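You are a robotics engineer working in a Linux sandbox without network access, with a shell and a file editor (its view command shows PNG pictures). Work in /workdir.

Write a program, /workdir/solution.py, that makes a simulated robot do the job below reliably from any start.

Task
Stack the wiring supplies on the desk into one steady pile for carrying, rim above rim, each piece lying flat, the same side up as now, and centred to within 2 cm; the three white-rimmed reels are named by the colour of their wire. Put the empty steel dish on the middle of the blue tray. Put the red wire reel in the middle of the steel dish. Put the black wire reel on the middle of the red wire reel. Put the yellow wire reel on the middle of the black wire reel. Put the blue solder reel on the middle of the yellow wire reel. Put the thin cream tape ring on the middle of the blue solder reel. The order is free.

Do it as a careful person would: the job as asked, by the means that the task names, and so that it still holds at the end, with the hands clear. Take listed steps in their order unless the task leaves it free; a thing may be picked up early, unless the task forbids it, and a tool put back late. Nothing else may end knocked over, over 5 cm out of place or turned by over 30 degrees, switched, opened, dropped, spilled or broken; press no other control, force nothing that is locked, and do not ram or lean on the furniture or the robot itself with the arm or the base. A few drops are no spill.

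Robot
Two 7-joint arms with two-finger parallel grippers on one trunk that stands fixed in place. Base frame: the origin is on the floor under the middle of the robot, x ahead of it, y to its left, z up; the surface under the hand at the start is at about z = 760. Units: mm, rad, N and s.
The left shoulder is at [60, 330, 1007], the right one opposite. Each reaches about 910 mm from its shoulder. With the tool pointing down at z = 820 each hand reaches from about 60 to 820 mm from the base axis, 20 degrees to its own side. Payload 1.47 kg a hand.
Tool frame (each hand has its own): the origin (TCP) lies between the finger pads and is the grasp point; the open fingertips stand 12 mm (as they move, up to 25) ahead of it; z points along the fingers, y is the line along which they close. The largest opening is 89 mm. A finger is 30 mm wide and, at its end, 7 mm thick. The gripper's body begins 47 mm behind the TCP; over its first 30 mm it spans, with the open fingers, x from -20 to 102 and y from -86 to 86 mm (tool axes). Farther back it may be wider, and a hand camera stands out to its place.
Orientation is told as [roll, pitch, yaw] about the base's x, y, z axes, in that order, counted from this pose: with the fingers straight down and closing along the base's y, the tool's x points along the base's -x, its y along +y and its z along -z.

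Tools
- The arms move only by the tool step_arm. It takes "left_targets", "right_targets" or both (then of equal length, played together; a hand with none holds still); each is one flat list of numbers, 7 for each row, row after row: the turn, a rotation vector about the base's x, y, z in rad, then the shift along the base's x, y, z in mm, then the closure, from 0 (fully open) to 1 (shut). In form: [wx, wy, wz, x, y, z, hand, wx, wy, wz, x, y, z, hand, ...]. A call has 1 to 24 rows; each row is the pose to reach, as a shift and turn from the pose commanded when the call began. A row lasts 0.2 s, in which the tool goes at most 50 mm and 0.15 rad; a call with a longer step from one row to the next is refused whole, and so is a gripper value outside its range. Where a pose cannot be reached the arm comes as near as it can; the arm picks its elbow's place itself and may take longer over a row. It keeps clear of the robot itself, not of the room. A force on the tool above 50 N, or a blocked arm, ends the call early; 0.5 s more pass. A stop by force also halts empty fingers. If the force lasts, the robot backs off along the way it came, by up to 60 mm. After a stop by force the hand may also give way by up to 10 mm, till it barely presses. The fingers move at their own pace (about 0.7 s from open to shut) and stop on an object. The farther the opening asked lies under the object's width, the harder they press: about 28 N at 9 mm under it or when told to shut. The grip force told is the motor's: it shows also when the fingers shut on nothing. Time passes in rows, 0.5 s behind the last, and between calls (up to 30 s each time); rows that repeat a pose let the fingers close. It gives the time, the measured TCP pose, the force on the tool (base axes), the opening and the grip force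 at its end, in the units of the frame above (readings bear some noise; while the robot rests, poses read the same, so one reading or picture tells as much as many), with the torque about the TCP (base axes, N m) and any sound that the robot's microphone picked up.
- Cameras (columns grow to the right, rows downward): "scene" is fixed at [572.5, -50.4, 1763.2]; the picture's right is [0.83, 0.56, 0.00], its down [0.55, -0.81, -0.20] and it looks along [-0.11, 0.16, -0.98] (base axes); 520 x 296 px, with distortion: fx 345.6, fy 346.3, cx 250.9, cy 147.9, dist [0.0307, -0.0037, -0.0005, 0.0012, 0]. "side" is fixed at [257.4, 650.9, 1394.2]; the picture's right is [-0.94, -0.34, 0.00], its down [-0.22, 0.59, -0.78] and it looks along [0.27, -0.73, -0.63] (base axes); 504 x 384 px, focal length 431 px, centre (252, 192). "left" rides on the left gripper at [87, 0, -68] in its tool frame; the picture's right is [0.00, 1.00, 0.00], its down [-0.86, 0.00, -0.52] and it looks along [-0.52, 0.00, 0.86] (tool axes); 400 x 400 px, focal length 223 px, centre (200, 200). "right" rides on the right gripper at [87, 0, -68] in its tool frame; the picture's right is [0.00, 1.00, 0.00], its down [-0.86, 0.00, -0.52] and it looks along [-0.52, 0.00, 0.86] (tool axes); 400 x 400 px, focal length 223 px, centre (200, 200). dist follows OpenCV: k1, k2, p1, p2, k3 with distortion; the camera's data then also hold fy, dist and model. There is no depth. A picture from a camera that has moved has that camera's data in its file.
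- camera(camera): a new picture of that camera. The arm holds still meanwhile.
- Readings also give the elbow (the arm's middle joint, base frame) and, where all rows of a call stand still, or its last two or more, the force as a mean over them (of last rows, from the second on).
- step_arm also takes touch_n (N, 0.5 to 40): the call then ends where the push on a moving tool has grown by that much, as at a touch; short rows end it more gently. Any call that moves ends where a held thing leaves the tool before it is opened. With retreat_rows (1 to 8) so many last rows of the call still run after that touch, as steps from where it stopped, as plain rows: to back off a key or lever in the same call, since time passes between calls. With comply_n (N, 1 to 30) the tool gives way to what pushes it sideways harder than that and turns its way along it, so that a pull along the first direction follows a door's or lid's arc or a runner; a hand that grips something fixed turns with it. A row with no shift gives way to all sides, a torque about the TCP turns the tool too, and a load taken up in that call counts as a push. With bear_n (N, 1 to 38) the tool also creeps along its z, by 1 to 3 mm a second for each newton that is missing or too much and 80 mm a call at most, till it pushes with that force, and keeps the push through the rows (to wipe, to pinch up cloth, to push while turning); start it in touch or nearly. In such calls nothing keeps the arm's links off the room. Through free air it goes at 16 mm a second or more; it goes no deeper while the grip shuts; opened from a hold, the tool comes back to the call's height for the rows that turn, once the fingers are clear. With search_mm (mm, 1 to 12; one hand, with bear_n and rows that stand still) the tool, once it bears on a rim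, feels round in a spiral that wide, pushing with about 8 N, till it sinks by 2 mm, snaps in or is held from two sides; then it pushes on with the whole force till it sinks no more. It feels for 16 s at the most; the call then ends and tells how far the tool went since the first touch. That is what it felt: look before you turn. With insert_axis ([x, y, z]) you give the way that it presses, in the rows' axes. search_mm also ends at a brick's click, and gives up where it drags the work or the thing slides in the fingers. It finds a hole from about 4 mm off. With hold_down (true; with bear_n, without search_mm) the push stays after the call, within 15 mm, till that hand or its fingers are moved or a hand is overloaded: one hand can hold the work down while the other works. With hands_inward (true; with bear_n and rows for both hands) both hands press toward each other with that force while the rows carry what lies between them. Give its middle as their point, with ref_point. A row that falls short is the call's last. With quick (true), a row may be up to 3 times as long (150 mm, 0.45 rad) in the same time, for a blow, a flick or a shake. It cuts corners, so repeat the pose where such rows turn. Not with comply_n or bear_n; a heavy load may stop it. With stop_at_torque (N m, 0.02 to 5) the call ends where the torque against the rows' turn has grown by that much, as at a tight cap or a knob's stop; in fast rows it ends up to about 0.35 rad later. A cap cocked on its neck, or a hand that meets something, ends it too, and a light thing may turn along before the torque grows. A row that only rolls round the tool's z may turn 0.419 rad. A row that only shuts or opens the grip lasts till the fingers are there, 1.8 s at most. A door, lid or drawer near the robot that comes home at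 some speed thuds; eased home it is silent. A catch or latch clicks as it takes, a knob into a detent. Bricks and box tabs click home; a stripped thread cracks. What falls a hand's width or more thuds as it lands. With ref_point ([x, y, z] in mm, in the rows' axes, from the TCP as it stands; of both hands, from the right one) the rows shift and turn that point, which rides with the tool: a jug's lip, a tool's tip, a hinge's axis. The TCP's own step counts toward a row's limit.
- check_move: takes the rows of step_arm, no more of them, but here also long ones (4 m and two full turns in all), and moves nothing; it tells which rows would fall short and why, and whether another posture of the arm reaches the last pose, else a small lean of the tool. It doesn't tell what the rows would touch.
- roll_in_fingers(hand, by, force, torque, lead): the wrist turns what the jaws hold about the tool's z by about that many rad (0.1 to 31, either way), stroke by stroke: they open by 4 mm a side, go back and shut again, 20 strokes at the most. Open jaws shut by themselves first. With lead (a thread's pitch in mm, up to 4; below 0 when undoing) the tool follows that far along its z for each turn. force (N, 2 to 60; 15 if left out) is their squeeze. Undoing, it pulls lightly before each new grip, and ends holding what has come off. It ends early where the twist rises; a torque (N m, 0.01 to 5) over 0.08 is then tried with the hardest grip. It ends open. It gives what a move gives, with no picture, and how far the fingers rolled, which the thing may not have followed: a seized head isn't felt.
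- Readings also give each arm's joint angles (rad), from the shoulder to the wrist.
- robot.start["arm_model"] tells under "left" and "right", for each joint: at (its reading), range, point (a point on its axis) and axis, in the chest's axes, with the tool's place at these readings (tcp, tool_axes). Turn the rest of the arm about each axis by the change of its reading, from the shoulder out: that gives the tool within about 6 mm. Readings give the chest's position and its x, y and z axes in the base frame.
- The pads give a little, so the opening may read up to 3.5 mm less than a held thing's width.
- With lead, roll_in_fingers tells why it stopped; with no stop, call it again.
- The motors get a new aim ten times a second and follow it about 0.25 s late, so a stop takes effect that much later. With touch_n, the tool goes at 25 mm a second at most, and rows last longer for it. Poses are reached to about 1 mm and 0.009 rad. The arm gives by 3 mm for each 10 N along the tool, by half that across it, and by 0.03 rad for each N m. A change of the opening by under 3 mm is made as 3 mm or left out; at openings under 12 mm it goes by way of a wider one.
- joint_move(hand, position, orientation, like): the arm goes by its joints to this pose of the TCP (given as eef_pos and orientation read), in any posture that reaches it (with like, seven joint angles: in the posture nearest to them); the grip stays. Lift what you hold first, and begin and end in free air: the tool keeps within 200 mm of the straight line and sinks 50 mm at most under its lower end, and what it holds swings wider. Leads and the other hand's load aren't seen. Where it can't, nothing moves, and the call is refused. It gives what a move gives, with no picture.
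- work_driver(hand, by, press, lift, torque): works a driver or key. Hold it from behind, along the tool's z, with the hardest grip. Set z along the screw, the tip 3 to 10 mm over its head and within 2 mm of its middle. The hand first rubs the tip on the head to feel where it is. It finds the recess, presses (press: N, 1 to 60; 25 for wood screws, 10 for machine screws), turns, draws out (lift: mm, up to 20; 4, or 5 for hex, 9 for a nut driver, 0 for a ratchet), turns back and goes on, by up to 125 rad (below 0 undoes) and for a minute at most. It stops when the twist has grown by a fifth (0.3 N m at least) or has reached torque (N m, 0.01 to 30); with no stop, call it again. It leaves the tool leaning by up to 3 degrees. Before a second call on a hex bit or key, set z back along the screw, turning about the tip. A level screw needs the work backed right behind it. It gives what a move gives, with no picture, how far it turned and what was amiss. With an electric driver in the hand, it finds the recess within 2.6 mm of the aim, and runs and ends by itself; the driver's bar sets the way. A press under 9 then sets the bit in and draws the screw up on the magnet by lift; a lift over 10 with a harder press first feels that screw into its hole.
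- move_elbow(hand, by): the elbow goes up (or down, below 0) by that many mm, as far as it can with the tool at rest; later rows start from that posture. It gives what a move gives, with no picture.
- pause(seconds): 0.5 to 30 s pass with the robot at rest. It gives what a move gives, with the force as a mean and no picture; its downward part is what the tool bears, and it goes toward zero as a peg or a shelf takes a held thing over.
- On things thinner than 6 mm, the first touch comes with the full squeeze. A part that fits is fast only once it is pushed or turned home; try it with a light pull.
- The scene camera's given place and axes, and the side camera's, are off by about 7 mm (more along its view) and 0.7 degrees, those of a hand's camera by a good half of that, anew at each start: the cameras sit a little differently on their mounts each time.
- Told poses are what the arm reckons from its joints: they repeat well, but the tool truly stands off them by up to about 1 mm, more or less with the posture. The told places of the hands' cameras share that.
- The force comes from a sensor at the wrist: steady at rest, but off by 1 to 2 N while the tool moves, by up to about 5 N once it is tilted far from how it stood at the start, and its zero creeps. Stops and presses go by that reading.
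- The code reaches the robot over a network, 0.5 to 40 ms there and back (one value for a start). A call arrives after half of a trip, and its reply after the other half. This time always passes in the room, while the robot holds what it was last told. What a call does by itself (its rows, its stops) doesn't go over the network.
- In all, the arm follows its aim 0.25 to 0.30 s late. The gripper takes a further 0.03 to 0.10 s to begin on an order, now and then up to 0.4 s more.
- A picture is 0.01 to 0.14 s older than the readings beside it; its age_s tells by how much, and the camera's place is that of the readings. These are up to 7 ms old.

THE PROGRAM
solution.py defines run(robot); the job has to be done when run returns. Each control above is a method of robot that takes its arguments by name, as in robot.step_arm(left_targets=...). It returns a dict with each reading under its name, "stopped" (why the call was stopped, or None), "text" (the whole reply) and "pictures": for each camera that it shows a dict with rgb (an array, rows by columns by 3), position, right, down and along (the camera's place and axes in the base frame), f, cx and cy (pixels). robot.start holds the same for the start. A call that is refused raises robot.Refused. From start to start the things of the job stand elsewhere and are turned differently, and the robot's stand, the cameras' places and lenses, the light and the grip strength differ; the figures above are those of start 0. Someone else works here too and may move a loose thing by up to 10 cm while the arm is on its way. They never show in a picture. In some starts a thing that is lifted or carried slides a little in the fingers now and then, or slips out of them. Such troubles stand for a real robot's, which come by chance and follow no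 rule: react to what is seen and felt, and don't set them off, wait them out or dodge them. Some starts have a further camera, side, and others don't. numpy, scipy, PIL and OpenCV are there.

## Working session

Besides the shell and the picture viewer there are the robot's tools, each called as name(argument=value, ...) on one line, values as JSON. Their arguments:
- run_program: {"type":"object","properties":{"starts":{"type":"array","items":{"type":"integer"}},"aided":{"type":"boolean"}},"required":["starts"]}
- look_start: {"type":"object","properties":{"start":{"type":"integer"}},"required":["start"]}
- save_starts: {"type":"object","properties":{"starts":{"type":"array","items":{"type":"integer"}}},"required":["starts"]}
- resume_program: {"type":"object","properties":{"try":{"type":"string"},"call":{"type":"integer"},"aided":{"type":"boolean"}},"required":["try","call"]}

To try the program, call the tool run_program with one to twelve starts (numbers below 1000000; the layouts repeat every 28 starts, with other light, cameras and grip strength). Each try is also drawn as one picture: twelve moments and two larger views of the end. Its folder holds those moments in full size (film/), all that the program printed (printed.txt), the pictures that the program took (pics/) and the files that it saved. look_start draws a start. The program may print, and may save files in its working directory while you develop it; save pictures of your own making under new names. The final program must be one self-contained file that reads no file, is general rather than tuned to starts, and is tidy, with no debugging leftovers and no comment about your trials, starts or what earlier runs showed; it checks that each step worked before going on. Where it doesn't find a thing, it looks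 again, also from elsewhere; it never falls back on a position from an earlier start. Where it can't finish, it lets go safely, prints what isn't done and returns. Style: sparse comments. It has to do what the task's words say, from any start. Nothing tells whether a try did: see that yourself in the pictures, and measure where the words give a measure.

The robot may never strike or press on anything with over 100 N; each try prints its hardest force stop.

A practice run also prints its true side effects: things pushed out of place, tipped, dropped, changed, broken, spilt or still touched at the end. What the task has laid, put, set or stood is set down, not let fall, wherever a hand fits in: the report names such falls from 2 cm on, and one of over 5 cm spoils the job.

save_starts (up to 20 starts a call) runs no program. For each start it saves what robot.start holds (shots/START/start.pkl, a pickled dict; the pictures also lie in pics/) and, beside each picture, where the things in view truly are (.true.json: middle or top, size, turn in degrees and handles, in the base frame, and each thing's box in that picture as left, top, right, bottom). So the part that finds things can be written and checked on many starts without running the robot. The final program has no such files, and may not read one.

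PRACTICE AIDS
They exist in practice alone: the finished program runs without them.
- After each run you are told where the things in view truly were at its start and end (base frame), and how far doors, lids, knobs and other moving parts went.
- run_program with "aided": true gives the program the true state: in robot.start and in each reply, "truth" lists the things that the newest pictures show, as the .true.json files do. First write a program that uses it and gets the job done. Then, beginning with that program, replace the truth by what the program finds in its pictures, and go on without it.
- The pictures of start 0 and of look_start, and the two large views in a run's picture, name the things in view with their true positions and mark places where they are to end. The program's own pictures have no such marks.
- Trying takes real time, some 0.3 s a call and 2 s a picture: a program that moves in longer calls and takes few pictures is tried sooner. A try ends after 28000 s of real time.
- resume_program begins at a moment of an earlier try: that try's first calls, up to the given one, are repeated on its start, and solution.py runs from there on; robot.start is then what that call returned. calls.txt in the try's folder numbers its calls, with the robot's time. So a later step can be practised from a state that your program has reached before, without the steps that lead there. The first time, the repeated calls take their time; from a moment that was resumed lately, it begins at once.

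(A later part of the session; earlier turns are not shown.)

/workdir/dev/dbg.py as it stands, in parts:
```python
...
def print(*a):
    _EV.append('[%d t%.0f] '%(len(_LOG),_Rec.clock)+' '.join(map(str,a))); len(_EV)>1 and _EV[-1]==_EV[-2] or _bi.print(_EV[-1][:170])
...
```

View /workdir/dev/o.png

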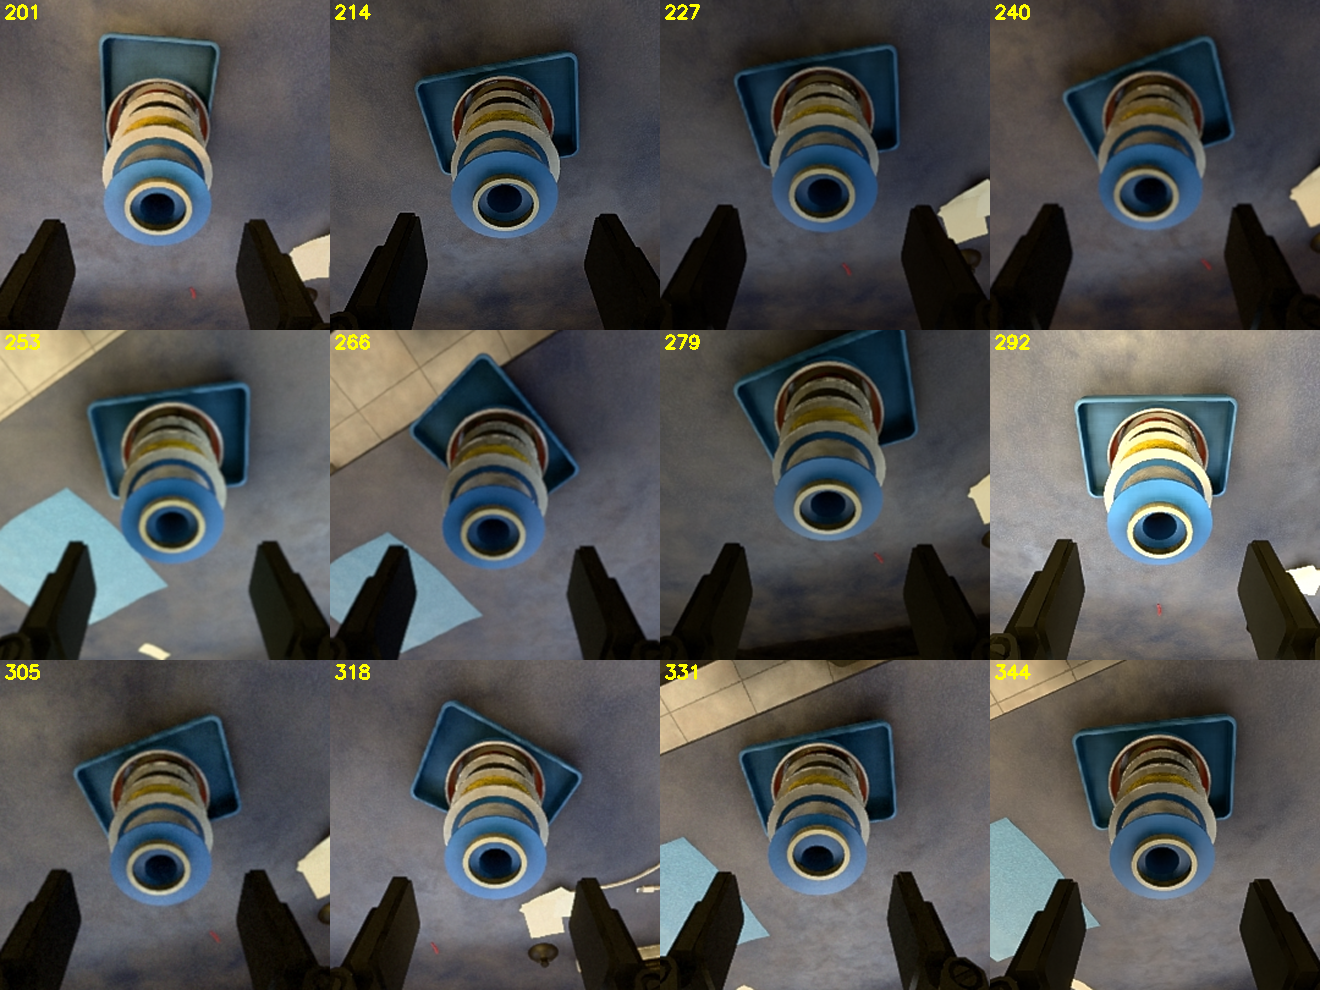

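View /workdir/dev/o2.png

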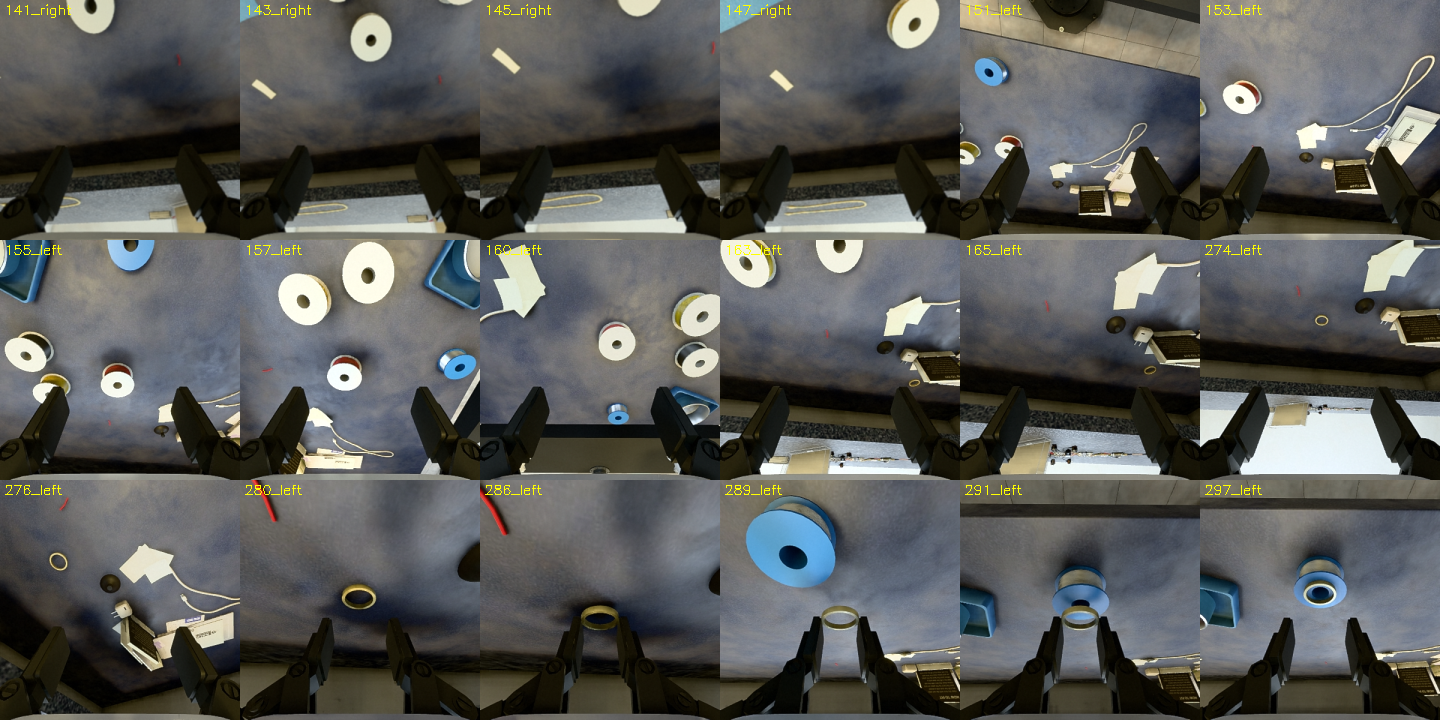

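```bash
cd /workdir && ls -l --time-style=full-iso solution.py && wc -l solution.py && python3 -c "import ast;ast.parse(open('solution.py').read());print('parses')" && grep -nE "open\(|pickle|truth|imwrite|imread|np\.load|np\.save" solution.py; ls -dt --time-style=full-iso -l */ | head -8
```

```text
-rw-r--r-- 1 agent agent 66209 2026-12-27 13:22:52.956488323 +0000 solution.py
1358 solution.py
parses
1174:        def in_the_open(pull):
1191:            if room > AMPLE - 5 and in_the_open(pull):
drwxr-xr-x 120 agent agent 4096 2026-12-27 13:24:21.212859132 +0000 runs/
drwxr-xr-x   5 agent agent 4096 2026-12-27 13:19:01.380949716 +0000 dev/
drwxr-xr-x  42 agent agent 4096 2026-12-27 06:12:20.595911754 +0000 shots/
drwxr-xr-x   2 agent agent 4096 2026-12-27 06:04:29.527894537 +0000 pics/
drwxr-xr-x   3 agent agent 4096 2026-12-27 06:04:29.517897370 +0000 start0/
```

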